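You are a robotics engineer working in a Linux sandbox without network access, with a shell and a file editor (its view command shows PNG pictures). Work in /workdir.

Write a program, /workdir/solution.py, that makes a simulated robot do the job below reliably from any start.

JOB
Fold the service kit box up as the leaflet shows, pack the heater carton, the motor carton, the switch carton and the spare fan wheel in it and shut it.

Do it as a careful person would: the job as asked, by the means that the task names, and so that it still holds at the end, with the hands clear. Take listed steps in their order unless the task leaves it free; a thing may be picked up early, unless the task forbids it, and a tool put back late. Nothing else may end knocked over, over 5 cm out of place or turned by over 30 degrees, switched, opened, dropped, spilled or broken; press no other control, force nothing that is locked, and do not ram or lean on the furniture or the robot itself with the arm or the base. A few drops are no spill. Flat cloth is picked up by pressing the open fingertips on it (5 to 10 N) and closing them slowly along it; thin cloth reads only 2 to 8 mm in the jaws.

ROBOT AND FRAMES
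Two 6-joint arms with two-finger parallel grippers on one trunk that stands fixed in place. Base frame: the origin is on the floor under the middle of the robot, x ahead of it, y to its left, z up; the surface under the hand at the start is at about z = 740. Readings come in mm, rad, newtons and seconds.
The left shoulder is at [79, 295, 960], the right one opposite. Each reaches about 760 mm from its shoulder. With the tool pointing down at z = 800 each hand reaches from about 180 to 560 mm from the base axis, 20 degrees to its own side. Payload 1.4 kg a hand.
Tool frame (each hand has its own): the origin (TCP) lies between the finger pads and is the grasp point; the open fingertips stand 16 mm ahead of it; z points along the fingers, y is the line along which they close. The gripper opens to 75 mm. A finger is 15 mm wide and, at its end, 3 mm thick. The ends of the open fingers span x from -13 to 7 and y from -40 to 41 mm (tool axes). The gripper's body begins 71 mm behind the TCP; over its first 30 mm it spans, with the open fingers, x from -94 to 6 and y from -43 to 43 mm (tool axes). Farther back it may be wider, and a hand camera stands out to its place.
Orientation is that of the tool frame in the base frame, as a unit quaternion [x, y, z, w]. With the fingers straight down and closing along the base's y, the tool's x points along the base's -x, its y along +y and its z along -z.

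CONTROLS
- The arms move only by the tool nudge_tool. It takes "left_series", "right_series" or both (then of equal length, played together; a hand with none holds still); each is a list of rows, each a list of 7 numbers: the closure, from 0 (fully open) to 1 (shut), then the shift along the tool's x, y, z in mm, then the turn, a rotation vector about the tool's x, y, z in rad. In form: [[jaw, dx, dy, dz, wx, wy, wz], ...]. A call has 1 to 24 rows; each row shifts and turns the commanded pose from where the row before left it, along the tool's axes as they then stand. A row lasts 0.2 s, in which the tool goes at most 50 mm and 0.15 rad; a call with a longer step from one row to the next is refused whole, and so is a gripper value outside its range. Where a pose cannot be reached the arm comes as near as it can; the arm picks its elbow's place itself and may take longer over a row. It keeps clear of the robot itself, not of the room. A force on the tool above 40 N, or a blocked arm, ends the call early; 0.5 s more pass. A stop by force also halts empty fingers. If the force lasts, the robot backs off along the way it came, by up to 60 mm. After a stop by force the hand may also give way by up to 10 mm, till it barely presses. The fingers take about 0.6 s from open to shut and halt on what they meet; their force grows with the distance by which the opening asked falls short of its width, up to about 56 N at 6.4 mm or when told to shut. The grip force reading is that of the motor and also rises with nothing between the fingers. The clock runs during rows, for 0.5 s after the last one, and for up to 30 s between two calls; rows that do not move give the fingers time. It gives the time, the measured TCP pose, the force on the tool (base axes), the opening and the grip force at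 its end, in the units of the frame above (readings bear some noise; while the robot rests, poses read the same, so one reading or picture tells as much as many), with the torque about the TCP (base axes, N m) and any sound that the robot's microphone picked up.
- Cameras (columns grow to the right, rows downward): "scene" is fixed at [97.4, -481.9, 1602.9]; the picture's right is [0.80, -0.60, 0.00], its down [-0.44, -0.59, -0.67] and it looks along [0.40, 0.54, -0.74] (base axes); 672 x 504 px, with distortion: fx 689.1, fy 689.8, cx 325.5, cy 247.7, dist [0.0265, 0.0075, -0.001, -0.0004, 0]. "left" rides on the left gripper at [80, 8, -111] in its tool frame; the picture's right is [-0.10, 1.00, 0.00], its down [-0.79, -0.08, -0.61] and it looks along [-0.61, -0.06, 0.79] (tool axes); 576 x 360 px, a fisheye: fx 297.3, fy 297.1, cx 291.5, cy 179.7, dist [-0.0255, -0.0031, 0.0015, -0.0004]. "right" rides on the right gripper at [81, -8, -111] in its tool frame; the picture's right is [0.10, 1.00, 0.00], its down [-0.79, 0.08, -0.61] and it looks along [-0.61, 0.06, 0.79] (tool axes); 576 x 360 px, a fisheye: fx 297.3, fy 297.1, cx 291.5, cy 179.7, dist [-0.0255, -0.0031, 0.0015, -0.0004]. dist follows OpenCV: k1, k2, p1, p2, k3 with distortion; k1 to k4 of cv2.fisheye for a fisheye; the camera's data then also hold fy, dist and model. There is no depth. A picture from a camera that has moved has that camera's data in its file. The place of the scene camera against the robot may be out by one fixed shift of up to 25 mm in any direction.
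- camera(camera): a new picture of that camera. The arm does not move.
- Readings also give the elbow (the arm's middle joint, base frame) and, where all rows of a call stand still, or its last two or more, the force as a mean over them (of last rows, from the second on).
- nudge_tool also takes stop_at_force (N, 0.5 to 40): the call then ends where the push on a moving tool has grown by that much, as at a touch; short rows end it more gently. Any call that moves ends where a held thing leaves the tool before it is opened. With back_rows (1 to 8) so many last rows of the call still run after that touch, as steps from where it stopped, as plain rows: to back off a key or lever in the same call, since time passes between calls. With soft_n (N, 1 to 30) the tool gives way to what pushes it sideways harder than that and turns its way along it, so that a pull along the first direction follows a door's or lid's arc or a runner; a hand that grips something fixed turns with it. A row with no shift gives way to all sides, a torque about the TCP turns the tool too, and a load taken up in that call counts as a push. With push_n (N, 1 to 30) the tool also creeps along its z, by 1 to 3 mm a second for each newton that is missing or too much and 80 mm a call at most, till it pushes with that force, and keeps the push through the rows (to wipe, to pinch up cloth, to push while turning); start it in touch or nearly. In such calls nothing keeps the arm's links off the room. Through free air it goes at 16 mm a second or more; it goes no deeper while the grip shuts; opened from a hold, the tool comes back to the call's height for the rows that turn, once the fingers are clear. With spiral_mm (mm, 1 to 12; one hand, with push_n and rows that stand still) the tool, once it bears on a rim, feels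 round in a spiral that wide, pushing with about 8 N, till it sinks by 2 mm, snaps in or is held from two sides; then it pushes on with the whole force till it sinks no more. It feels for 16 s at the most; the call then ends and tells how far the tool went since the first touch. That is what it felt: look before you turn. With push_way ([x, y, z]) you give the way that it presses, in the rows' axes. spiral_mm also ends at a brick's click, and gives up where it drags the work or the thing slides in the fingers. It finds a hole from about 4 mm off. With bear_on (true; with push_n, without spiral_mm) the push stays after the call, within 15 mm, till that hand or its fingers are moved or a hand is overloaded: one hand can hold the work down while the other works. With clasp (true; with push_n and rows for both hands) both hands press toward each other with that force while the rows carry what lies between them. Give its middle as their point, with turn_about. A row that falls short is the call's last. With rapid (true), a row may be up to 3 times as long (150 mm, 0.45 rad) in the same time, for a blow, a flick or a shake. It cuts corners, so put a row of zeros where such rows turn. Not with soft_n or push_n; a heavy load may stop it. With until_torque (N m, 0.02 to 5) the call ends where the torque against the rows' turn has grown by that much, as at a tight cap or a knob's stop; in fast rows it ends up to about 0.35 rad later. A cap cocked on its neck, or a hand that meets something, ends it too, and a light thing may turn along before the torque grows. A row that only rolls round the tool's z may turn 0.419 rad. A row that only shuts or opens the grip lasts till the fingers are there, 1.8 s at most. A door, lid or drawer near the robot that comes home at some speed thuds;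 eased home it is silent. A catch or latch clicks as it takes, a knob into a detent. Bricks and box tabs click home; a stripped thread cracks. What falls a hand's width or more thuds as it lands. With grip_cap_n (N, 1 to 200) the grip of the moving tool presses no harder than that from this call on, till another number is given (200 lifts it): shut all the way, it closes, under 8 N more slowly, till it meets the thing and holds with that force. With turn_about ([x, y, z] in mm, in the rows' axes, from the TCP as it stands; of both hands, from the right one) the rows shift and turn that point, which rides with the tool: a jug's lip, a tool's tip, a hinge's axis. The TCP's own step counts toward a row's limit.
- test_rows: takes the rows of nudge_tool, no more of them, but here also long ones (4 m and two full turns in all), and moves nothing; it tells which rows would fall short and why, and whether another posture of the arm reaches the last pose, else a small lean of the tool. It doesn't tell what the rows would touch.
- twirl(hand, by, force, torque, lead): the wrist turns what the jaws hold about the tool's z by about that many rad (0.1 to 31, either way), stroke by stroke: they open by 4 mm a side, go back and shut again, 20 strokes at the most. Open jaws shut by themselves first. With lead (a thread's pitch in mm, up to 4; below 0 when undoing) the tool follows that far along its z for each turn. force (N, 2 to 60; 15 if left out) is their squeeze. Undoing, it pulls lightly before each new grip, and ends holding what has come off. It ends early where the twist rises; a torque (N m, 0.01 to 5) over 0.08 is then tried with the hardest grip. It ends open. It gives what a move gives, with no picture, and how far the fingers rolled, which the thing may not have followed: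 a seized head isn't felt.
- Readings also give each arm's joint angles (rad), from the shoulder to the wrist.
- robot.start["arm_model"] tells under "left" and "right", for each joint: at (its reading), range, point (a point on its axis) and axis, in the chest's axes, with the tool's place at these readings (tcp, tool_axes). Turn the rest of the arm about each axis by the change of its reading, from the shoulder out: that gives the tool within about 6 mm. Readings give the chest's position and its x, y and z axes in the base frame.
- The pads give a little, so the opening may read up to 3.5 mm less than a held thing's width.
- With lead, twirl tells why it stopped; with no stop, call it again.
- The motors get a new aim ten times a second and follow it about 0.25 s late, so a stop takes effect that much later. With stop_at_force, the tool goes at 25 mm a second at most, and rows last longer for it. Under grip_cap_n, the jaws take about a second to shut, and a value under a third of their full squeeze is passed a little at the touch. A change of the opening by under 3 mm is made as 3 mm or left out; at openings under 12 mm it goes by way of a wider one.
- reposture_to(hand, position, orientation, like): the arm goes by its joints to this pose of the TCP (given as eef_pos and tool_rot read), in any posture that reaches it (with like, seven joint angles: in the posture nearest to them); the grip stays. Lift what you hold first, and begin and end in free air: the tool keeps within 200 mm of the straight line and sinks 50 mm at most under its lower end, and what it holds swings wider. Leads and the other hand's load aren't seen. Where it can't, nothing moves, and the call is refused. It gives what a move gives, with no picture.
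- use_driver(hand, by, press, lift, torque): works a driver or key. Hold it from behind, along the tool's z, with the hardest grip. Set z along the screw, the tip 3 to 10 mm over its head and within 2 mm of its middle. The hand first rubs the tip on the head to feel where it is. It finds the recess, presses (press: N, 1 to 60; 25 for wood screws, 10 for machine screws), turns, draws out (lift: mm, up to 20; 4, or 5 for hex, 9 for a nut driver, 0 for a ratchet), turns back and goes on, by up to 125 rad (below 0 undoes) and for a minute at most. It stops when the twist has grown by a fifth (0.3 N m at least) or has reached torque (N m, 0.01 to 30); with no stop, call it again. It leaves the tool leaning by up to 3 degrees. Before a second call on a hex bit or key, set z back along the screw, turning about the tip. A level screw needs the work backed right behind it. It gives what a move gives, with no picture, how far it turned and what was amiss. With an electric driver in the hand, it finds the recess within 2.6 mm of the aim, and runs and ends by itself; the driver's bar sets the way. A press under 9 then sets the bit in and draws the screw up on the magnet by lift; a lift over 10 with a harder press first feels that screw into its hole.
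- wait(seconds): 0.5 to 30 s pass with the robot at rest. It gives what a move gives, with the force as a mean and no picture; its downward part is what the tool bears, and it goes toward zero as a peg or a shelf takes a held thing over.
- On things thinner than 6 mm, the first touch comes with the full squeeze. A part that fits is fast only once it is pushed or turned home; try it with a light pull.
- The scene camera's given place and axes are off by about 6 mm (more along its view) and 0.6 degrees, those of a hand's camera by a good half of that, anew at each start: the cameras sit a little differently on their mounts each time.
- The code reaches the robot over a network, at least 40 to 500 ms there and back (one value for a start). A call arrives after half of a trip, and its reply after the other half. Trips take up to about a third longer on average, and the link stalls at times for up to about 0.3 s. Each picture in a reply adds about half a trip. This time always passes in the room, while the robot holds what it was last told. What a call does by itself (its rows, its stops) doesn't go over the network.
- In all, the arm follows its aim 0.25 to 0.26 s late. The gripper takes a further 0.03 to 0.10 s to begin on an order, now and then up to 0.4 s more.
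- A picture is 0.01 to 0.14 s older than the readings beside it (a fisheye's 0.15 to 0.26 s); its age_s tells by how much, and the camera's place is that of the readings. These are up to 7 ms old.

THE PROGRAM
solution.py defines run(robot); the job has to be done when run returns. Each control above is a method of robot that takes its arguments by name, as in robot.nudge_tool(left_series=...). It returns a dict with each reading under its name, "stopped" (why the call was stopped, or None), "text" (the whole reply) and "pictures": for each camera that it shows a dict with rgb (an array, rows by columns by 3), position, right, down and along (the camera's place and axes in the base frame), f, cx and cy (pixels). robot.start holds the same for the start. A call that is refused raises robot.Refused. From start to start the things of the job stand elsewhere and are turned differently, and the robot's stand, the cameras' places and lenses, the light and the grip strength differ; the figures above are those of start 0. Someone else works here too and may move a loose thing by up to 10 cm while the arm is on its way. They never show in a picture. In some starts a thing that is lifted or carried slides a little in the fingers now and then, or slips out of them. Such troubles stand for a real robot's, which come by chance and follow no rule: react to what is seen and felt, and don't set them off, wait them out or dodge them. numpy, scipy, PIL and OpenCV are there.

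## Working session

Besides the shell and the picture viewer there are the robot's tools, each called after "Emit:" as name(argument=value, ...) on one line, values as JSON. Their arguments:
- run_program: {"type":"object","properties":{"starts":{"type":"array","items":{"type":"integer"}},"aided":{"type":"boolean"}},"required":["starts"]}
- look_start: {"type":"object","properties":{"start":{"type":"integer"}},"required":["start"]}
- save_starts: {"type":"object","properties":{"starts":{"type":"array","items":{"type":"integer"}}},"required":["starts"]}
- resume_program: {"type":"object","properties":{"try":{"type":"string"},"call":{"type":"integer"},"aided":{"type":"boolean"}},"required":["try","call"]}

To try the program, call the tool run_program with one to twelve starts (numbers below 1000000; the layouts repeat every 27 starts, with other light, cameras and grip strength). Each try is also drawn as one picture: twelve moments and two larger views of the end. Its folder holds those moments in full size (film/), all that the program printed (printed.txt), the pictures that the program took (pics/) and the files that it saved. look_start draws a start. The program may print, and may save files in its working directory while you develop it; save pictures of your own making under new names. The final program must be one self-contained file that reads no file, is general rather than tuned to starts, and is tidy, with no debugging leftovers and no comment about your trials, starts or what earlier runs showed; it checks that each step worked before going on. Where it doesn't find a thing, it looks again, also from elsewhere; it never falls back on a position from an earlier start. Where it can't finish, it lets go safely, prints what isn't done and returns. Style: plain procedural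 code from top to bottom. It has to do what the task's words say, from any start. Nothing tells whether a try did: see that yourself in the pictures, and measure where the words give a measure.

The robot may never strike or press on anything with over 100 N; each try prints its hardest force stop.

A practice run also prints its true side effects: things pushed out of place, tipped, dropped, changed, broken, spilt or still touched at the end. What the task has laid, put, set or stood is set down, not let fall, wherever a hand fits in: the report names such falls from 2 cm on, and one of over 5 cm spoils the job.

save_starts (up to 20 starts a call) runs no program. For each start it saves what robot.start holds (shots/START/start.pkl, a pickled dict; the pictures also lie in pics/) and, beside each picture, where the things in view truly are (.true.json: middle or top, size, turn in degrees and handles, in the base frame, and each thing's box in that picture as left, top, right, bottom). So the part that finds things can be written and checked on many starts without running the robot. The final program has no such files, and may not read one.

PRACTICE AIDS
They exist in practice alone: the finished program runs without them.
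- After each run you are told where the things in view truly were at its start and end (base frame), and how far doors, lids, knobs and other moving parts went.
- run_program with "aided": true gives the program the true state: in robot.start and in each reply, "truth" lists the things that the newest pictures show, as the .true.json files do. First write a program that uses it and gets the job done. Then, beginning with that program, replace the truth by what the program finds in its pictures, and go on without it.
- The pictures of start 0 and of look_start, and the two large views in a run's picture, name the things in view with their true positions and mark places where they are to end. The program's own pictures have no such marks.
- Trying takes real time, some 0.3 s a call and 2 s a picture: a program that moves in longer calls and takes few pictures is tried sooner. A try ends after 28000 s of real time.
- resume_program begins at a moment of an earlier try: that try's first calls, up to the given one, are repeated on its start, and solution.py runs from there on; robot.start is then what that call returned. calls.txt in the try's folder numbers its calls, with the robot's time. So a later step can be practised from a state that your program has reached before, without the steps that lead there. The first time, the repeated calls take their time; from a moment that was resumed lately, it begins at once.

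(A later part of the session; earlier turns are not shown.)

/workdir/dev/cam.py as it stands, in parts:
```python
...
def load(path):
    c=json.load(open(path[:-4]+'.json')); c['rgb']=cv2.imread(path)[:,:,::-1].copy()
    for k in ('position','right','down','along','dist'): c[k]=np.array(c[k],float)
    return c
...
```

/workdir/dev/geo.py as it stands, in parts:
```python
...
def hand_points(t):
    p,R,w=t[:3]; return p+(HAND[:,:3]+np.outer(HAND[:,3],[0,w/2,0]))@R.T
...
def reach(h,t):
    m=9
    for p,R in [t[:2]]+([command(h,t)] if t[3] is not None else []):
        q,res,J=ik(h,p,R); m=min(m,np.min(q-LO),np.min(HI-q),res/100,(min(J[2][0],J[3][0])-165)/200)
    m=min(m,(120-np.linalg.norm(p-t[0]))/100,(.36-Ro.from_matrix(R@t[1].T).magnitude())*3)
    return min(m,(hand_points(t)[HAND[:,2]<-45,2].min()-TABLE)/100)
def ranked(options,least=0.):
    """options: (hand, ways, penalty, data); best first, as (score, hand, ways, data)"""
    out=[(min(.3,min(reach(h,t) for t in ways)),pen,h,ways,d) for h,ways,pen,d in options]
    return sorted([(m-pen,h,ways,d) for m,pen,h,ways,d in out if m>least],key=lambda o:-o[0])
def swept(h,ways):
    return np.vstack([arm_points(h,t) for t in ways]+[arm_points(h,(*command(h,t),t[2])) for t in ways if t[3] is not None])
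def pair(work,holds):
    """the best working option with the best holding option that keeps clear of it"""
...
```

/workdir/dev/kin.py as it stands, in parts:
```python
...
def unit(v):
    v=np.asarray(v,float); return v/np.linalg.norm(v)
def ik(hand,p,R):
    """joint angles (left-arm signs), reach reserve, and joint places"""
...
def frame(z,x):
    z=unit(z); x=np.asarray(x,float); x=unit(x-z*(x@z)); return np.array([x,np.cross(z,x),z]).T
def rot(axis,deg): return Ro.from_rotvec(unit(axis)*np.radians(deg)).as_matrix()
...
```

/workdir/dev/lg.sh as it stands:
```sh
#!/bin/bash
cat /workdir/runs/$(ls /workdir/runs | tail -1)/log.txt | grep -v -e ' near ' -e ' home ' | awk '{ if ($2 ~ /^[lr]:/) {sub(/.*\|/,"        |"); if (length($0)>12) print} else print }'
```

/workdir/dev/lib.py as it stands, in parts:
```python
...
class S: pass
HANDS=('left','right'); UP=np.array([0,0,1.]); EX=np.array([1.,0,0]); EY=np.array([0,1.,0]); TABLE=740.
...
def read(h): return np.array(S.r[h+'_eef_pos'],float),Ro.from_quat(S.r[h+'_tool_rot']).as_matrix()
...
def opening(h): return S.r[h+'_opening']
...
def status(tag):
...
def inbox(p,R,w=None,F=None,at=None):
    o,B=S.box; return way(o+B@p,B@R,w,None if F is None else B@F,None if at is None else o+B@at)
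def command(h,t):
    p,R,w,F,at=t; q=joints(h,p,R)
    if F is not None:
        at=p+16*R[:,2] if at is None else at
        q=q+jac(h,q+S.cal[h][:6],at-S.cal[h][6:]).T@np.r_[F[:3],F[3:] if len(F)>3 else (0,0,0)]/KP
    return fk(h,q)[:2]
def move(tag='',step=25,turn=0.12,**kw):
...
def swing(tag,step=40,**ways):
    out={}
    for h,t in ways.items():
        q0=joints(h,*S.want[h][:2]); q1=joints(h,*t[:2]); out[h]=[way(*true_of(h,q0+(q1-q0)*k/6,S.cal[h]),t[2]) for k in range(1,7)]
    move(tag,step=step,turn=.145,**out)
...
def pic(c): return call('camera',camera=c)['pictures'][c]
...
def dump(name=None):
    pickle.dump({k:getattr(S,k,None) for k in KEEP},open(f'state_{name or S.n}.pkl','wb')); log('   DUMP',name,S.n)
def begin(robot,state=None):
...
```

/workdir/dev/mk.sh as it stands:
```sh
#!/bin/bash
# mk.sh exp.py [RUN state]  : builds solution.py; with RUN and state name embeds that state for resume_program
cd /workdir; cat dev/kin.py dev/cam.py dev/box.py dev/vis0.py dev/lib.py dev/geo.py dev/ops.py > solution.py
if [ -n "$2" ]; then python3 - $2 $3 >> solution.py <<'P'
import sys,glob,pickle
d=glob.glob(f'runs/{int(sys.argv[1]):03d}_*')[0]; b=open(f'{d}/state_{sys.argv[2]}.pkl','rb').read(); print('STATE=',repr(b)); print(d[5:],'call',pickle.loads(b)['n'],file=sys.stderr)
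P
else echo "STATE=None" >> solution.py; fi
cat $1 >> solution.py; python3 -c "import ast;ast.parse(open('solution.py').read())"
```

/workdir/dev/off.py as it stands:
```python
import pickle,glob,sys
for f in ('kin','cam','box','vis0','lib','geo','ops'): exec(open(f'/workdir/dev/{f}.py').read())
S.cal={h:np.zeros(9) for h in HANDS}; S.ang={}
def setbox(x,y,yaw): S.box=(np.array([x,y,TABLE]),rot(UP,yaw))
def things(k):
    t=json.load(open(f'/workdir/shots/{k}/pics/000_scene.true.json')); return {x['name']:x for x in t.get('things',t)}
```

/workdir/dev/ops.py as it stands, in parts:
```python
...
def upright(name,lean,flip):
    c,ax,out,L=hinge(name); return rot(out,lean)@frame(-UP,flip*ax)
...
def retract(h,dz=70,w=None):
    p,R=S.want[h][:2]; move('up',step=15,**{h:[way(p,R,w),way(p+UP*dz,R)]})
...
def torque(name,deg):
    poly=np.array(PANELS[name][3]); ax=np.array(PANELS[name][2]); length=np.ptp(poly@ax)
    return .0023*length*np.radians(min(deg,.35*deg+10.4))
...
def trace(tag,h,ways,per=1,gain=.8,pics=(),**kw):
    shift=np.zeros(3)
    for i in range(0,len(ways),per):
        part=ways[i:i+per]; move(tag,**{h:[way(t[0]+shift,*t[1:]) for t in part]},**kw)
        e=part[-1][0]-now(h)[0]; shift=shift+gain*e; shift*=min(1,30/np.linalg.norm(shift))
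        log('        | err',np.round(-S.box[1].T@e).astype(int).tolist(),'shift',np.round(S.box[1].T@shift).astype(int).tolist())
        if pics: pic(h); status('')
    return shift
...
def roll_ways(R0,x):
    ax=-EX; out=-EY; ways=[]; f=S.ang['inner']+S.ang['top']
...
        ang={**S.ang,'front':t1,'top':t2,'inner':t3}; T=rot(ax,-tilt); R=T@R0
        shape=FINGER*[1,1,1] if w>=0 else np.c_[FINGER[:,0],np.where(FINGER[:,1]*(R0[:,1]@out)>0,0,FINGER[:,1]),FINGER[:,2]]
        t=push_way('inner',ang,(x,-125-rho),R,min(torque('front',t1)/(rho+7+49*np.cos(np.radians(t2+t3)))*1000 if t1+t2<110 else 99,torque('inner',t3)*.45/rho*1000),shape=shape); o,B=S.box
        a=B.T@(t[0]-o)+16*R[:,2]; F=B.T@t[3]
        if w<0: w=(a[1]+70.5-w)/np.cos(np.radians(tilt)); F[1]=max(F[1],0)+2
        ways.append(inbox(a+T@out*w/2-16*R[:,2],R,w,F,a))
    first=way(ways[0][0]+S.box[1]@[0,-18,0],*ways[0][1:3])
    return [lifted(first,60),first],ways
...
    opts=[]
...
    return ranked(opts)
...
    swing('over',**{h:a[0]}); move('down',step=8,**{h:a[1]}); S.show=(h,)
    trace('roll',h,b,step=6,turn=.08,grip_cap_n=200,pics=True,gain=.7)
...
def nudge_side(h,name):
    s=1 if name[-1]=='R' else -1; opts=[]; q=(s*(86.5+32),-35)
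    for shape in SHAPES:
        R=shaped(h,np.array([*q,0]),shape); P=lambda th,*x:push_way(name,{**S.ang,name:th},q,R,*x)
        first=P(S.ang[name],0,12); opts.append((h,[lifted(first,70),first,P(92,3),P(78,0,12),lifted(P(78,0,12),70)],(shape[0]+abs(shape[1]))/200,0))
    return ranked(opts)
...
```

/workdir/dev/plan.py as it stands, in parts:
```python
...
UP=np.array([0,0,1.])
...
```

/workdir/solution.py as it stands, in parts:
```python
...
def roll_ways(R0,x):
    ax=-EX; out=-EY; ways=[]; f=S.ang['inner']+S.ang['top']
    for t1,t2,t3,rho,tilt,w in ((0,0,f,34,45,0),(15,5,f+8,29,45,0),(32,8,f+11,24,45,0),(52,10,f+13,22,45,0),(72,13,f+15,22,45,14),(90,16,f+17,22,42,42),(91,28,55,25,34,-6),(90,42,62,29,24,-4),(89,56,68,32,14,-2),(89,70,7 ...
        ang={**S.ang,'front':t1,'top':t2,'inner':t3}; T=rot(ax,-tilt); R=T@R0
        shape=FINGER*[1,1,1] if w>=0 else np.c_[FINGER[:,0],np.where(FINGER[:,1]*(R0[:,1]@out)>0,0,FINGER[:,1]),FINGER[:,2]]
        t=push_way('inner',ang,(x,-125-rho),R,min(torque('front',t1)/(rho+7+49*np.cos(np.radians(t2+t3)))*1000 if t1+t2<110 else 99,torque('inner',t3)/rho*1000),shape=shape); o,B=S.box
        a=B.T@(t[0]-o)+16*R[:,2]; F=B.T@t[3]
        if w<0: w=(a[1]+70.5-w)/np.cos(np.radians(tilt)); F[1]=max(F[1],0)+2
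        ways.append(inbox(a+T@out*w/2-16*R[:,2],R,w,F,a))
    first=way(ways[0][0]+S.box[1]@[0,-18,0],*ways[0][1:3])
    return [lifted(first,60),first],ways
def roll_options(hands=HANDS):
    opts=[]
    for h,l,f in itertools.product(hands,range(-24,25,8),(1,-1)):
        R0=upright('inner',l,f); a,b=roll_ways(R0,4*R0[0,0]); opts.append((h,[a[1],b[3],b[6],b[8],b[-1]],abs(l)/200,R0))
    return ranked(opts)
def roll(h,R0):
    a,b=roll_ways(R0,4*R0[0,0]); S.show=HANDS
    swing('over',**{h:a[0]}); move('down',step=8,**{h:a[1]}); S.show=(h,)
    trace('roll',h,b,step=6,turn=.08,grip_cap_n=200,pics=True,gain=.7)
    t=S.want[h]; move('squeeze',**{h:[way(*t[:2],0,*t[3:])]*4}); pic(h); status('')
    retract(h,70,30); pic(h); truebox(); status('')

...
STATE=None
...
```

```bash
cd /workdir
python3 - <<'E'
s=open('dev/ops.py').read()
a=s.index("    for t1,t2,t3,rho,tilt,w in (("); b=s.index("\n",a)
s=s[:a]+"    for t1,t2,t3,rho,tilt,w in ((0,0,f,34,45,0),(15,7,f+16,29,45,0),(35,10,50,24,45,0),(55,11,52,22,45,0),(73,11,54,22,45,14),(86,12,60,23,40,42),(89,13,80,25,28,-6),(89,14,100,26,14,-3),(89,15,118,26,0,-1)):"+s[b:]
s=s.replace("torque('inner',t3)/rho*1000)","torque('inner',t3)*.45/rho*1000)")
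s=s.replace("""    for h,l,f in itertools.product(hands,range(-24,25,8),(1,-1)):
        R0=upright('inner',l,f); a,b=roll_ways(R0,4*R0[0,0]); opts.append((h,[a[1],b[3],b[6],b[8],b[-1]],abs(l)/200,R0))""",
"""    for h,l,f,x in itertools.product(hands,range(-24,25,8),(1,-1),xs):
        R0=upright('inner',l,f); a,b=roll_ways(R0,x); opts.append((h,[a[1],b[3],b[6],b[-1]],abs(l)/200+abs(x)/1000,(R0,x)))""").replace("def roll_options(hands=HANDS):","def roll_options(hands=HANDS,xs=(0,)):")
a=s.index("def roll(h,R0):"); b=s.index("def nudge_side")
s=s[:a]+'''def roll(h,R0,x):
    a,b=roll_ways(R0,x); S.show=HANDS
    swing('over',**{h:a[0]}); move('down',step=8,**{h:a[1]}); S.show=(h,)
    trace('roll',h,b,step=6,turn=.08,grip_cap_n=200,pics=True,gain=.7)
def iron_pose(x,tilt,yaw,F=0,dz=0,lean=0):
    R=rot(EY,lean)@rot(UP,yaw)@rot(EX,-tilt)@frame(-UP,-EY); at=np.array([x,-66,57.+dz])
    return inbox(at-R@[-18.5,0,0],R,10,F*unit([0,.08,-1]) if F else None,at)
def iron_options(h):
    return ranked([(h,[iron_pose(x,t,yaw,35,0,l),iron_pose(x,t,yaw,0,40,l)],abs(yaw)/400+abs(t-40)/100+abs(l)/300,(x,t,yaw,l)) for x in (-60,-45,45,60) for t in (32,40) for yaw in range(-45,46,15) for l in (-15,0,15)])
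'''+s[b:]
open('dev/ops.py','w').write(s)
E
cat > /tmp/t.py <<'E'
exec(open('/workdir/dev/off.py').read())
st=pickle.load(open('/workdir/runs/040_start5/state_nudged.pkl','rb'))
for k,v in st.items(): setattr(S,k,v)
S.log=sys.stdout
ro=roll_options(('left',),(-45,-30,30,45)); io=iron_options('right'); print(len(ro),len(io),[(round(o[0],2),o[3]) for o in io[:5]])
w,hk=pair([(o[0],o[1],o[2][-1:],o[3]) for o in ro],io); print(w[3])
print(cKDTree(swept('left',sum(roll_ways(*w[3]),[]))).query(swept('right',[S.want['right']]))[0].min())
t=iron_pose(45,40,0); P=(hand_points(t)-S.box[0])@S.box[1]; print(np.round(P[np.argsort(P[:,2])[:12]]))
o,B=S.box
for t in roll_ways(*w[3])[1]: print(np.round(B.T@(t[4]-o)),np.round(B.T@(t[0]+16*t[1][:,2]-o)),round(t[2]),np.round(B.T@t[3],1))
E
python3 /tmp/t.py
```

```text
0 0 []Traceback (most recent call last):
  File "/tmp/t.py", line 6, in <module>
    w,hk=pair([(o[0],o[1],o[2][-1:],o[3]) for o in ro],io); print(w[3])
         ~~~~^^^^^^^^^^^^^^^^^^^^^^^^^^^^^^^^^^^^^^^^^^^^^
  File "<string>", line 58, in pair
TypeError: 'NoneType' object is not subscriptable
```

```bash
cd /workdir; cat > /tmp/t2.py <<'E'
exec(open('/workdir/dev/off.py').read())
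st=pickle.load(open('/workdir/runs/040_start5/state_nudged.pkl','rb'))
for k,v in st.items(): setattr(S,k,v)
print(S.ang)
for f in (1,-1):
  a,b=roll_ways(upright('inner',0,f),30); print([round(reach('left',t),2) for t in a+b]); print([np.round(t[3],1).tolist() for t in b])
for F in (0,20,35):
  for yaw in (-45,-20,0,20):
    t=iron_pose(45,40,yaw,F); print(F,yaw,round(reach('right',t),2),np.round(ik('right',*t[:2])[0],2),np.round(ik('right',*command('right',t))[0],2),np.round(command('right',t)[0]-t[0]))
E
python3 /tmp/t2.py
```

```text
{'sideR': 81.4, 'sideL': 80.5, 'fearR': 78.1, 'fearL': 81.5, 'bearR': 79.3, 'bearL': 78.1, 'front': -0.0, 'top': 0.2, 'inner': 27.3, 'back': 0.0, 'wingR': 0.2, 'flap': 0.0, 'wingL': 0.5, 'lid': -0.0}
[np.float64(-0.92), np.float64(-0.92), np.float64(-0.86), np.float64(-0.74), np.float64(-0.62), np.float64(-0.51), np.float64(-0.43), np.float64(-0.4), np.float64(-0.36), np.float64(-0.31), -4.77]
[[0.0, 0.0, 0.0], [0.3, -1.4, 0.6], [0.5, -2.8, -0.2], [0.6, -3.3, -1.8], [0.5, -2.6, -2.9], [0.3, -1.5, -3.7], [0.4, -2.0, -4.5], [0.4, -2.0, -4.8], [88.5, -455.5, 513.1]]
[np.float64(0.75), np.float64(0.32), np.float64(0.32), np.float64(0.66), np.float64(0.74), np.float64(0.77), np.float64(0.82), np.float64(0.76), np.float64(0.87), 0.93, -5.32]
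[[0.0, 0.0, 0.0], [0.3, -1.4, 0.6], [0.5, -2.8, -0.2], [0.6, -3.3, -1.8], [0.5, -2.6, -2.9], [0.3, -1.5, -3.7], [0.4, -2.0, -4.5], [0.4, -2.0, -4.8], [88.5, -455.5, 513.1]]
0 -45 -1.02 [-0.9   0.61  2.19 -0.36  0.05 -3.08] [-0.9   0.62  2.18 -0.33  0.03 -3.06] [ 1. -1. -4.]
0 -20 -0.55 [-0.76  0.66  2.06 -0.17  0.4  -2.61] [-0.76  0.67  2.05 -0.14  0.38 -2.59] [-0. -0. -5.]
0 0 -0.13 [-0.69  0.76  1.82  0.18  0.6  -2.19] [-0.69  0.77  1.8   0.22  0.58 -2.16] [-1. -0. -5.]
0 20 0.34 [-0.66  0.94  1.44  0.67  0.69 -1.72] [-0.66  0.95  1.42  0.71  0.67 -1.7 ] [-2. -1. -4.]
20 -45 -1.02 [-0.9   0.61  2.19 -0.36  0.05 -3.08] [-0.89  0.74  2.26  0.03 -0.01 -3.06] [ -76. -112. -122.]
20 -20 -0.55 [-0.76  0.66  2.06 -0.17  0.4  -2.61] [-0.76  0.78  2.12  0.16  0.23 -2.59] [ -64.  -96. -113.]
20 0 -0.29 [-0.69  0.76  1.82  0.18  0.6  -2.19] [-0.69  0.88  1.87  0.41  0.36 -2.16] [ -45.  -78. -103.]
20 20 -0.05 [-0.66  0.94  1.44  0.67  0.69 -1.72] [-0.66  1.06  1.48  0.76  0.4  -1.7 ] [-24. -63. -96.]
35 -45 -1.96 [-0.9   0.61  2.19 -0.36  0.05 -3.08] [-0.89  0.83  2.32  0.31 -0.03 -3.06] [-148. -211. -158.]
35 -20 -1.67 [-0.76  0.66  2.06 -0.17  0.4  -2.61] [-0.75  0.87  2.18  0.38  0.13 -2.59] [-127. -182. -155.]
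35 0 -1.26 [-0.69  0.76  1.82  0.18  0.6  -2.19] [-0.68  0.97  1.92  0.55  0.19 -2.16] [ -90. -150. -150.]
35 20 -0.84 [-0.66  0.94  1.44  0.67  0.69 -1.72] [-0.65  1.15  1.52  0.8   0.2  -1.7 ] [ -49. -120. -149.]
```

```bash
cd /workdir
python3 - <<'E'
s=open('dev/ops.py').read()
a=s.index("    for t1,t2,t3,rho,tilt,w in (("); b=s.index("\n",a)
s=s[:a]+"    for t1,t2,t3,rho,tilt,w in ((0,0,f,34,45,0),(15,7,f+16,29,45,0),(35,10,50,24,45,0),(55,11,52,22,45,0),(73,11,54,22,45,14),(84,12,60,24,38,46),(86,12,74,31,26,-5),(87,12,86,37,14,-3)):"+s[b:]
s=s.replace("if t1+t2<110 else 99","if t2+t3<80 else 99")
a=s.index("def iron_pose"); b=s.index("def nudge_side")
s=s[:a]+'''def straddle(R0,x,t2,beta,rho,F,gap=1,tilt=0,wc=None):
    b=np.radians(beta); T=rot(-EX,-tilt); R=T@R0
    a=np.array([x,-69+7*np.sin(np.radians(t2))+rho*np.cos(b)+1.5*np.sin(b),50.5+7*np.cos(np.radians(t2))-rho*np.sin(b)+1.5*np.cos(b)])
    w=(a[1]+70.5+gap)/np.cos(np.radians(tilt))
    return inbox(a-T@EY*w/2-16*R[:,2],R,w if wc is None else wc,-UP*F,a)
'''+s[b:]
open('dev/ops.py','w').write(s)
E
cat > dev/e1.py <<'E'
def run(robot):
    begin(robot,STATE); h='left'; S.show=(h,)
    w,hk=pair(roll_options((h,)),[(.2,'right',[S.want['right']],0)]); R0,x=w[3]; roll(h,R0,x); dump('flat_top')
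    def go(tag,*a,**k): t=straddle(R0,x,*a,**k); move(tag,step=4,turn=.06,**{h:[t,t,t]}); pic(h); status('')
    go('press',8,15,38,12,3,10); go('press',8,22,38,20,3,5); go('press',10,32,38,22,3); go('press',14,45,38,20,2); go('press',18,55,38,16,1); dump('pressed')
    for i in range(3):
        go('squeeze',25,68,38,15,wc=0); w=opening(h); go('ease',25,68,38,15,wc=w+8)
    retract(h,70,45); pic(h); status('')
E
cat > /tmp/t.py <<'E'
exec(open('/workdir/dev/off.py').read())
st=pickle.load(open('/workdir/runs/040_start5/state_nudged.pkl','rb'))
for k,v in st.items(): setattr(S,k,v)
S.log=sys.stdout
w,hk=pair(roll_options(('left',)),[(.2,'right',[S.want['right']],0)]); R0,x=w[3]
o,B=S.box
for t in roll_ways(*w[3])[1]+[straddle(R0,x,*a) for a in ((8,15,38,12,3,10),(8,22,38,20,3,5),(10,32,38,22,3),(18,55,38,16,1))]: print(np.round(B.T@(t[4]-o)),np.round(B.T@(t[0]+16*t[1][:,2]-o)),round(t[2]),np.round(B.T@t[3],1),round(reach('left',t),2))
E
python3 /tmp/t.py;  dev/mk.sh dev/e1.py 40 nudged
```

```text
   pair 0.18 0.3 left [[1.0, -0.0, 0.0], [0.0, 0.7, -0.7]] 0.2 0 49.0
[   0. -160.    9.] [   0. -160.    9.] 0 [0. 0. 0.] 0.33
[   0. -139.   41.] [   0. -139.   41.] 0 [-0.   1.4  0.6] 0.66
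[   0. -115.   59.] [   0. -115.   59.] 0 [-0.   2.8 -0.2] 0.73
[  0. -92.  69.] [  0. -92.  69.] 0 [-0.   3.4 -1.8] 0.77
[  0. -69.  71.] [  0. -74.  66.] 14 [ 0.   2.6 -2.9] 0.81
[  0. -52.  69.] [  0. -70.  55.] 46 [-0.   1.6 -3.5] 0.78
[  0. -41.  63.] [  0. -58.  55.] 38 [ 0.   2.5 -3.4] 0.92
[  0. -33.  56.] [ -0. -53.  51.] 41 [-0.   2.  -3.2] 0.88
[  0. -31.  49.] [  0. -52.  45.] 43 [  0.   0. -12.] 0.72
[ -0. -32.  45.] [ -0. -53.  43.] 41 [  0.   0. -20.] 0.58
[ -0. -35.  39.] [ -0. -54.  39.] 39 [  0.   0. -22.] 0.58
[  0. -44.  27.] [  0. -58.  27.] 28 [  0.   0. -16.] 0.69040_start5 call 258
```

Emit:
resume_program(try="040_start5", call=258, aided=true)

```text
start 5: the program ran to its end; ended at 621 s after 42 calls; force stops 0; side effects: svc box is still touched; svc box front is still touched; svc box inner is still touched; picture: runs/042_start5/film.png
truly, at the start (base frame, mm): service kit box middle [423.0, 6.0, 741.0], turned 172.0 degrees; heater carton middle [442.0, 275.0, 753.0], turned 2.0 degrees; service kit box inside top [422.0, 4.0, 743.0], turned 172.0 degrees; motor carton middle [692.0, 149.0, 753.0], turned -20.0 degrees; switch carton middle [465.0, -357.0, 751.0], turned -180.0 degrees; spare fan wheel middle [513.0, -282.0, 748.0], turned -163.0 degrees; service kit box right side middle [312.0, 20.0, 741.0], turned to 0.0 degrees (shut 90.0, open 0.0); service kit box right front ear middle [325.0, 114.0, 741.0], turned to -0.0 degrees (shut 90.0, open 0.0); service kit box right lid wing middle [299.0, -165.0, 741.0], turned to 0.0 degrees (shut 90.0, open 0.0); service kit box right back ear middle [300.0, -72.0, 741.0], turned to 0.0 degrees (shut 90.0, open 0.0); service kit box lid middle [399.0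, -175.0, 741.0], turned to -0.0 degrees (shut 90.0, open 0.0); service kit box back wall middle [410.0, -87.0, 741.0], turned to -0.0 degrees (shut 90.0, open 0.0); service kit box front wall middle [435.0, 99.0, 741.0], turned to -0.0 degrees (shut 90.0, open 0.0); service kit box wall top middle [439.0, 126.0, 741.0], turned to -0.0 degrees (shut 90.0, open 0.0); service kit box lid flap middle [388.0, -258.0, 741.0], turned to 0.0 degrees (shut 90.0, open 0.0); service kit box inner wall middle [442.0, 153.0, 741.0], turned to -0.0 degrees (shut 90.0, open 0.0)
truly, at the end (base frame, mm): service kit box middle [406.0, 32.0, 759.0], turned -168.0 degrees; heater carton middle [442.0, 275.0, 753.0], turned 2.0 degrees; service kit box inside top [406.0, 30.0, 760.0], turned -168.0 degrees; motor carton middle [692.0, 149.0, 753.0], turned -20.0 degrees; switch carton middle [465.0, -357.0, 751.0], turned -180.0 degrees; spare fan wheel middle [513.0, -282.0, 748.0], turned -163.0 degrees; service kit box inner wall middle [396.0, 76.0, 823.0], turned to 99.7 degrees (shut 90.0, open 0.0); service kit box wall top middle [391.0, 99.0, 829.0], turned to 15.0 degrees (shut 90.0, open 0.0); service kit box front wall middle [391.0, 99.0, 801.0], turned to 72.9 degrees (shut 90.0, open 0.0); service kit box right back ear middle [362.0, -54.0, 767.0], turned to 79.2 degrees (shut 90.0, open 0.0); service kit box left front ear middle [451.0, 102.0, 801.0], turned to 87.3 degrees (shut 90.0, open 0.0); service kit box back wall middle [425.0, -57.0, 741.0], turned to 14.6 degrees (shut 90.0, open 0.0); service kit box right front ear middle [335.0, 76.0, 801.0], turned to 87.3 degrees (shut 90.0, open 0.0); service kit box right side middle [321.0, 7.0, 783.0], turned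 to 85.8 degrees (shut 90.0, open 0.0); service kit box left back ear middle [482.0, -28.0, 766.0], turned to 78.0 degrees (shut 90.0, open 0.0); service kit box left side middle [493.0, 45.0, 783.0], turned to 85.8 degrees (shut 90.0, open 0.0)
truly, parts that move: service kit box right side turns from 90 (shut) to 0 (open) degrees: 0 at the start, 0 to 92 on the way, 85.8 at the end; service kit box right front ear turns from 90 (shut) to 0 (open) degrees: -0 at the start, -0 to 92.3 on the way, 87.3 at the end; service kit box right lid wing turns from 90 (shut) to 0 (open) degrees: 0 at the start, 0 to 0.2 on the way, 0.2 at the end; service kit box right back ear turns from 90 (shut) to 0 (open) degrees: 0 at the start, 0 to 79.3 on the way, 79.2 at the end; service kit box lid turns from 90 (shut) to 0 (open) degrees: -0 at the start, -0 to -0 on the way, -0 at the end; service kit box back wall turns from 90 (shut) to 0 (open) degrees: -0 at the start, -0 to 14.6 on the way, 14.6 at the end; service kit box front wall turns from 90 (shut) to 0 (open) degrees: -0 at the start, -0 to 90.9 on the way, 72.9 at the end; service kit box wall top turns from 90 (shut) to 0 (open) degrees: -0 at the start, -0 to 56.9 on the way, 15 at the end
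```

```bash
cd /workdir; dev/lg.sh | grep -v -e ' over ' -e ' up ' -e ' down ' -e ' hold ' -e pair -e '| err' | cut -c1-150
```

```text
#261 roll l:[0,-162,9] e[0,-3,0] F[0,-1,0] o0 g0 |  
#263 roll l:[0,-141,39] e[0,-4,-3] F[-3,-2,-3] o0 g0 |  iwl=45 wt=8 fwl=10
#265 roll l:[-1,-115,58] e[0,-4,-2] F[0,-3,-1] o0 g0 |  iwl=57 wt=12 fwl=26
#267 roll l:[1,-89,68] e[1,-2,-2] F[3,-5,1] o0 g0 |  fwl=48 rs=80
#269 roll l:[1,-73,69] e[2,-2,0] F[2,-2,3] o14 g0 |  iwl=54 wt=10 fwl=66 rs=78 lfe=84 rfe=83 ls=80
#271 roll l:[0,-69,57] e[2,-1,2] F[3,-2,4] o46 g1 |  iwl=60 wt=12 fwl=75 lfe=86 rfe=85
#273 roll l:[0,-53,57] e[2,4,3] F[3,-2,3] o40 g0 |  iwl=61 fwl=88 lfe=89 rs=77 rfe=89 ls=79
#275 roll l:[0,-50,55] e[2,6,6] F[-2,-1,3] o40 g0 |  iwl=69 fwl=91 lfe=93 rfe=92
   DUMP flat_top 276
#277 press l:[0,-54,44] e[0,-2,-1] F[2,-1,9] o43 g1 |  wt=10 iwl=89 lfe=91 rfe=91 rs=79 ls=79
#279 press l:[-1,-56,38] e[-1,-3,-5] F[0,1,16] o41 g1 |  wt=12 iwl=101 rs=81 ls=81
#281 press l:[0,-55,33] e[0,-1,-5] F[0,0,17] o38 g1 |  iwl=106 wt=17 rs=82 ls=82
#283 press l:[-1,-56,28] e[-1,0,-4] F[1,2,15] o33 g10 |  iwl=112 wt=20 fwl=89 lfe=90 rfe=90 rs=84 ls=84
        |  iwl=114
#285 press l:[-1,-58,24] e[-1,0,-3] F[1,0,12] o28 g8 |  iwl=115 wt=28 rs=85 ls=85
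   DUMP pressed 286
#287 squeeze l:[-1,-66,21] e[-1,-5,-1] F[3,-3,15] o10 g45 |  iwl=125 wt=51 fwl=91 rs=87 ls=87
        |  wt=52
#289 ease l:[-1,-64,2] e[-1,-3,-21] F[0,0,6] o18 g1 |  iwl=122 wt=48
#291 squeeze l:[-1,-67,2] e[-1,-6,-21] F[-1,0,6] o8 g60 |  iwl=123 wt=56
#293 ease l:[-1,-68,2] e[-1,-7,-21] F[-1,1,7] o16 g0 |  iwl=121 wt=56
#295 squeeze l:[-1,-67,2] e[-1,-6,-21] F[0,1,6] o8 g60 | 407 28 741 y-169 t0 iwl=122 wt=57
#297 ease l:[-1,-68,2] e[-1,-7,-20] F[1,-1,5] o16 g0 |  iwl=120 wt=56
```

```bash
cd /workdir; ls; ls dev; wc -l dev/*.py
```

```text
dev
pics
runs
shots
solution.py
start0
v
box.py
cam.py
crop.py
e1.py
e2.py
e_scoop1.py
geo.py
kin.py
lg.sh
lib.py
mk.sh
mot.py
off.py
ops.py
p2.py
p3.py
p4.py
p5.py
p6.py
plan.py
sheet.py
t1.py
t2.py
t3.py
t4.py
t5.py
vis0.py
   19 dev/box.py
   36 dev/cam.py
    7 dev/crop.py
    8 dev/e1.py
   20 dev/e2.py
   20 dev/e_scoop1.py
   59 dev/geo.py
   38 dev/kin.py
  138 dev/lib.py
   83 dev/mot.py
    6 dev/off.py
  180 dev/ops.py
   33 dev/p2.py
    8 dev/p3.py
   28 dev/p4.py
   38 dev/p5.py
    5 dev/p6.py
   57 dev/plan.py
   18 dev/sheet.py
   49 dev/t1.py
   17 dev/t2.py
   51 dev/t3.py
   19 dev/t4.py
   11 dev/t5.py
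   69 dev/vis0.py
 1017 total
```

```bash
cd /workdir; cat dev/kin.py dev/cam.py dev/box.py
```

```text
import numpy as np
from scipy.spatial.transform import Rotation as Ro
SIDE={'left':1,'right':-1}
LO=np.array([-2.58,-1.536,0.035,-1.536,-1.536,-2.059]); HI=np.array([2.58,2.059,3.054,1.536,1.536,2.059])
def unit(v):
    v=np.asarray(v,float); return v/np.linalg.norm(v)
def ik(hand,p,R):
    """joint angles (left-arm signs), reach reserve, and joint places"""
    base=np.array([60.,300.*SIDE[hand],960.])
    w=p-166.2*R[:,2]-44.4*R[:,0]-base
    yaw=np.arctan2(w[1],w[0]); e=np.array([np.cos(yaw),np.sin(yaw),0]); a=np.array([-e[1],e[0],0]); up=np.array([0,0,1.])
    z=R[:,2]; j5=np.arcsin(np.clip(z@a,-1,1)); s=np.arctan2(z@e,z[2])%(2*np.pi)
    d=np.sin(s)*e+np.cos(s)*up
    x0=np.cross(a,d)
    j6=np.arctan2(R[:,0]@np.cross(z,x0),R[:,0]@x0)
    k=w-74*d-20*e; r,h=k@e,k[2]; L=np.hypot(r,h)
    c=np.clip((L*L-264**2-252.3**2)/(2*264*252.3),-1,1); b=np.arccos(c)
    j2=np.arctan2(r,h)-np.arctan2(252.3*np.sin(b),264+252.3*c); j3=b+0.2402
    q=np.array([-yaw,j2,j3,s-j2-j3,j5,-j6])
    sh=base+20*e
    return q,516.3-L,[sh,sh+264*(np.sin(j2)*e+np.cos(j2)*up),base+w-74*d,base+w]
def margin(hand,p,R):
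    q,res,_=ik(hand,p,R)
    return min(np.min(q-LO),np.min(HI-q),res/100)
def frame(z,x):
    z=unit(z); x=np.asarray(x,float); x=unit(x-z*(x@z)); return np.array([x,np.cross(z,x),z]).T
def rot(axis,deg): return Ro.from_rotvec(unit(axis)*np.radians(deg)).as_matrix()
def fk(hand,q):
    """tool pose, and the axes and points of the joints"""
    base=np.array([60.,300.*SIDE[hand],960.]); up=np.array([0,0,1.])
    e=np.array([np.cos(q[0]),-np.sin(q[0]),0]); a=np.array([-e[1],e[0],0])
    dr=lambda t:np.sin(t)*e+np.cos(t)*up
    p2=base+20*e; p3=p2+264*dr(q[1]); p4=p3+252.3*dr(q[1]+q[2]-0.2402); d=dr(q[1]+q[2]+q[3]); w=p4+74*d
    x0=np.cross(a,d); z=d*np.cos(q[4])+a*np.sin(q[4]); x=x0*np.cos(q[5])-np.cross(z,x0)*np.sin(q[5])
    R=np.array([x,np.cross(z,x),z]).T
    return w+166.2*z+44.4*x,R,np.array([-up,a,a,a,-x0,-z]),np.array([base,p2,p3,p4,w,w])
def jac(hand,q,p):
    _,_,ax,pt=fk(hand,q); return np.vstack([np.cross(ax,(p-pt)/1000).T,ax.T])
import numpy as np, cv2, json, pickle
def load(path):
    c=json.load(open(path[:-4]+'.json')); c['rgb']=cv2.imread(path)[:,:,::-1].copy()
    for k in ('position','right','down','along','dist'): c[k]=np.array(c[k],float)
    return c
def cam_R(c):
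    R=np.array([c['right'],c['down'],c['along']],float).T
    u,_,v=np.linalg.svd(R); return u@v
def lens(c,q):
    d=c['dist']
    if c['model']=='fisheye':
        r=np.hypot(q[...,0],q[...,1])+1e-9; t=np.arctan2(r,q[...,2]); t2=t*t
        s=t*(1+t2*(d[0]+t2*(d[1]+t2*(d[2]+t2*d[3]))))/r
        x,y=q[...,0]*s,q[...,1]*s
    else:
        z=np.maximum(q[...,2],1e-3); a,b=q[...,0]/z,q[...,1]/z; r2=a*a+b*b
        k=1+r2*(d[0]+r2*(d[1]+r2*d[4]))
        x=a*k+2*d[2]*a*b+d[3]*(r2+2*a*a); y=b*k+d[2]*(r2+2*b*b)+2*d[3]*a*b
    return np.stack([c['cx']+c['f']*x,c['cy']+c['fy']*y],-1)
def project(c,P): return lens(c,(np.asarray(P,float)-c['position'])@cam_R(c))
def rays_cam(c,uv):
    uv=np.asarray(uv,float).reshape(-1,1,2); K=np.array([[c['f'],0,c['cx']],[0,c['fy'],c['cy']],[0,0,1]])
    if c['model']=='fisheye':
        x=(uv[:,0,0]-c['cx'])/c['f']; y=(uv[:,0,1]-c['cy'])/c['fy']; td=np.hypot(x,y)+1e-9; t=td.copy(); d=c['dist']
        for _ in range(8):
            t2=t*t; t=td/(1+t2*(d[0]+t2*(d[1]+t2*(d[2]+t2*d[3]))))
        return np.stack([x/td*np.sin(t),y/td*np.sin(t),np.cos(t)],-1)
    n=cv2.undistortPoints(uv,K,c['dist'])[:,0]; q=np.c_[n,np.ones(len(n))]; return q/np.linalg.norm(q,axis=1)[:,None]
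def on_plane(c,uv,z):
    d=rays_cam(c,uv)@cam_R(c).T; return c['position']+d*((z-c['position'][2])/d[:,2])[:,None]
def rectify(c,o,yaw,xr,yr,s=3,z=743):
    X,Y=np.meshgrid(np.arange(xr[0],xr[1],1/s),np.arange(yr[1],yr[0],-1/s))
    a=np.radians(yaw); P=np.stack([o[0]+np.cos(a)*X-np.sin(a)*Y,o[1]+np.sin(a)*X+np.cos(a)*Y,X*0+z],-1)
    uv=project(c,P).astype(np.float32)
    return cv2.remap(c['rgb'],uv[...,0],uv[...,1],cv2.INTER_CUBIC)
def save(p,im): cv2.imwrite(p,np.ascontiguousarray(im[:,:,::-1]))
import numpy as np, cv2
from scipy.spatial.transform import Rotation as Ro
TH=3.0
def mirror(half): return half+[(-x,y) for x,y in half[::-1]]
# name: (parent, hinge point, hinge axis, outline in the flat blank)
PANELS={'floor':(None,None,None,mirror([(86.5,-69),(86.5,69)])),
 'front':('floor',(0,-69),(-1,0),mirror([(86.5,-118),(86.5,-69)])),
 'top':('front',(0,-118),(-1,0),mirror([(82.5,-125),(82.5,-118)])),
 'inner':('top',(0,-125),(-1,0),mirror([(30,-170),(31.5,-173),(62.5,-173),(64,-170),(80,-170),(82,-125)])),
 'back':('floor',(0,69),(1,0),mirror([(85.5,69),(85.5,118)])),
 'lid':('back',(0,118),(1,0),mirror([(82,118),(82,246)])),
 'flap':('lid',(0,246),(1,0),mirror([(77,246),(65.5,286)]))}
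for s,n in ((1,'R'),(-1,'L')):
    m=lambda pts:[(s*x,y) for x,y in pts][::s]
    PANELS['side'+n]=('floor',(s*86.5,0),(0,-s),m([(86.5,-65.5),(135,-65.5),(135,65.5),(86.5,65.5)]))
    PANELS['fear'+n]=('side'+n,(0,-65.5),(-1,0),m([(88.5,-124),(123,-124),(133.5,-103),(133.5,-65.5),(88.5,-65.5)]))
    PANELS['bear'+n]=('side'+n,(0,65.5),(1,0),m([(88.5,65.5),(133.5,65.5),(133.5,101),(123,121),(88.5,121)]))
    PANELS['wing'+n]=('lid',(s*82,0),(0,-s),m([(82,124),(91,127),(101,135),(112,150),(122,169),(122,224),(82,239)]))
SLOTS=[[(s*x,y) for x,y in [(29,-62.5),(29,-58),(65,-58),(65,-62.5)]][::s] for s in (1,-1)]
```

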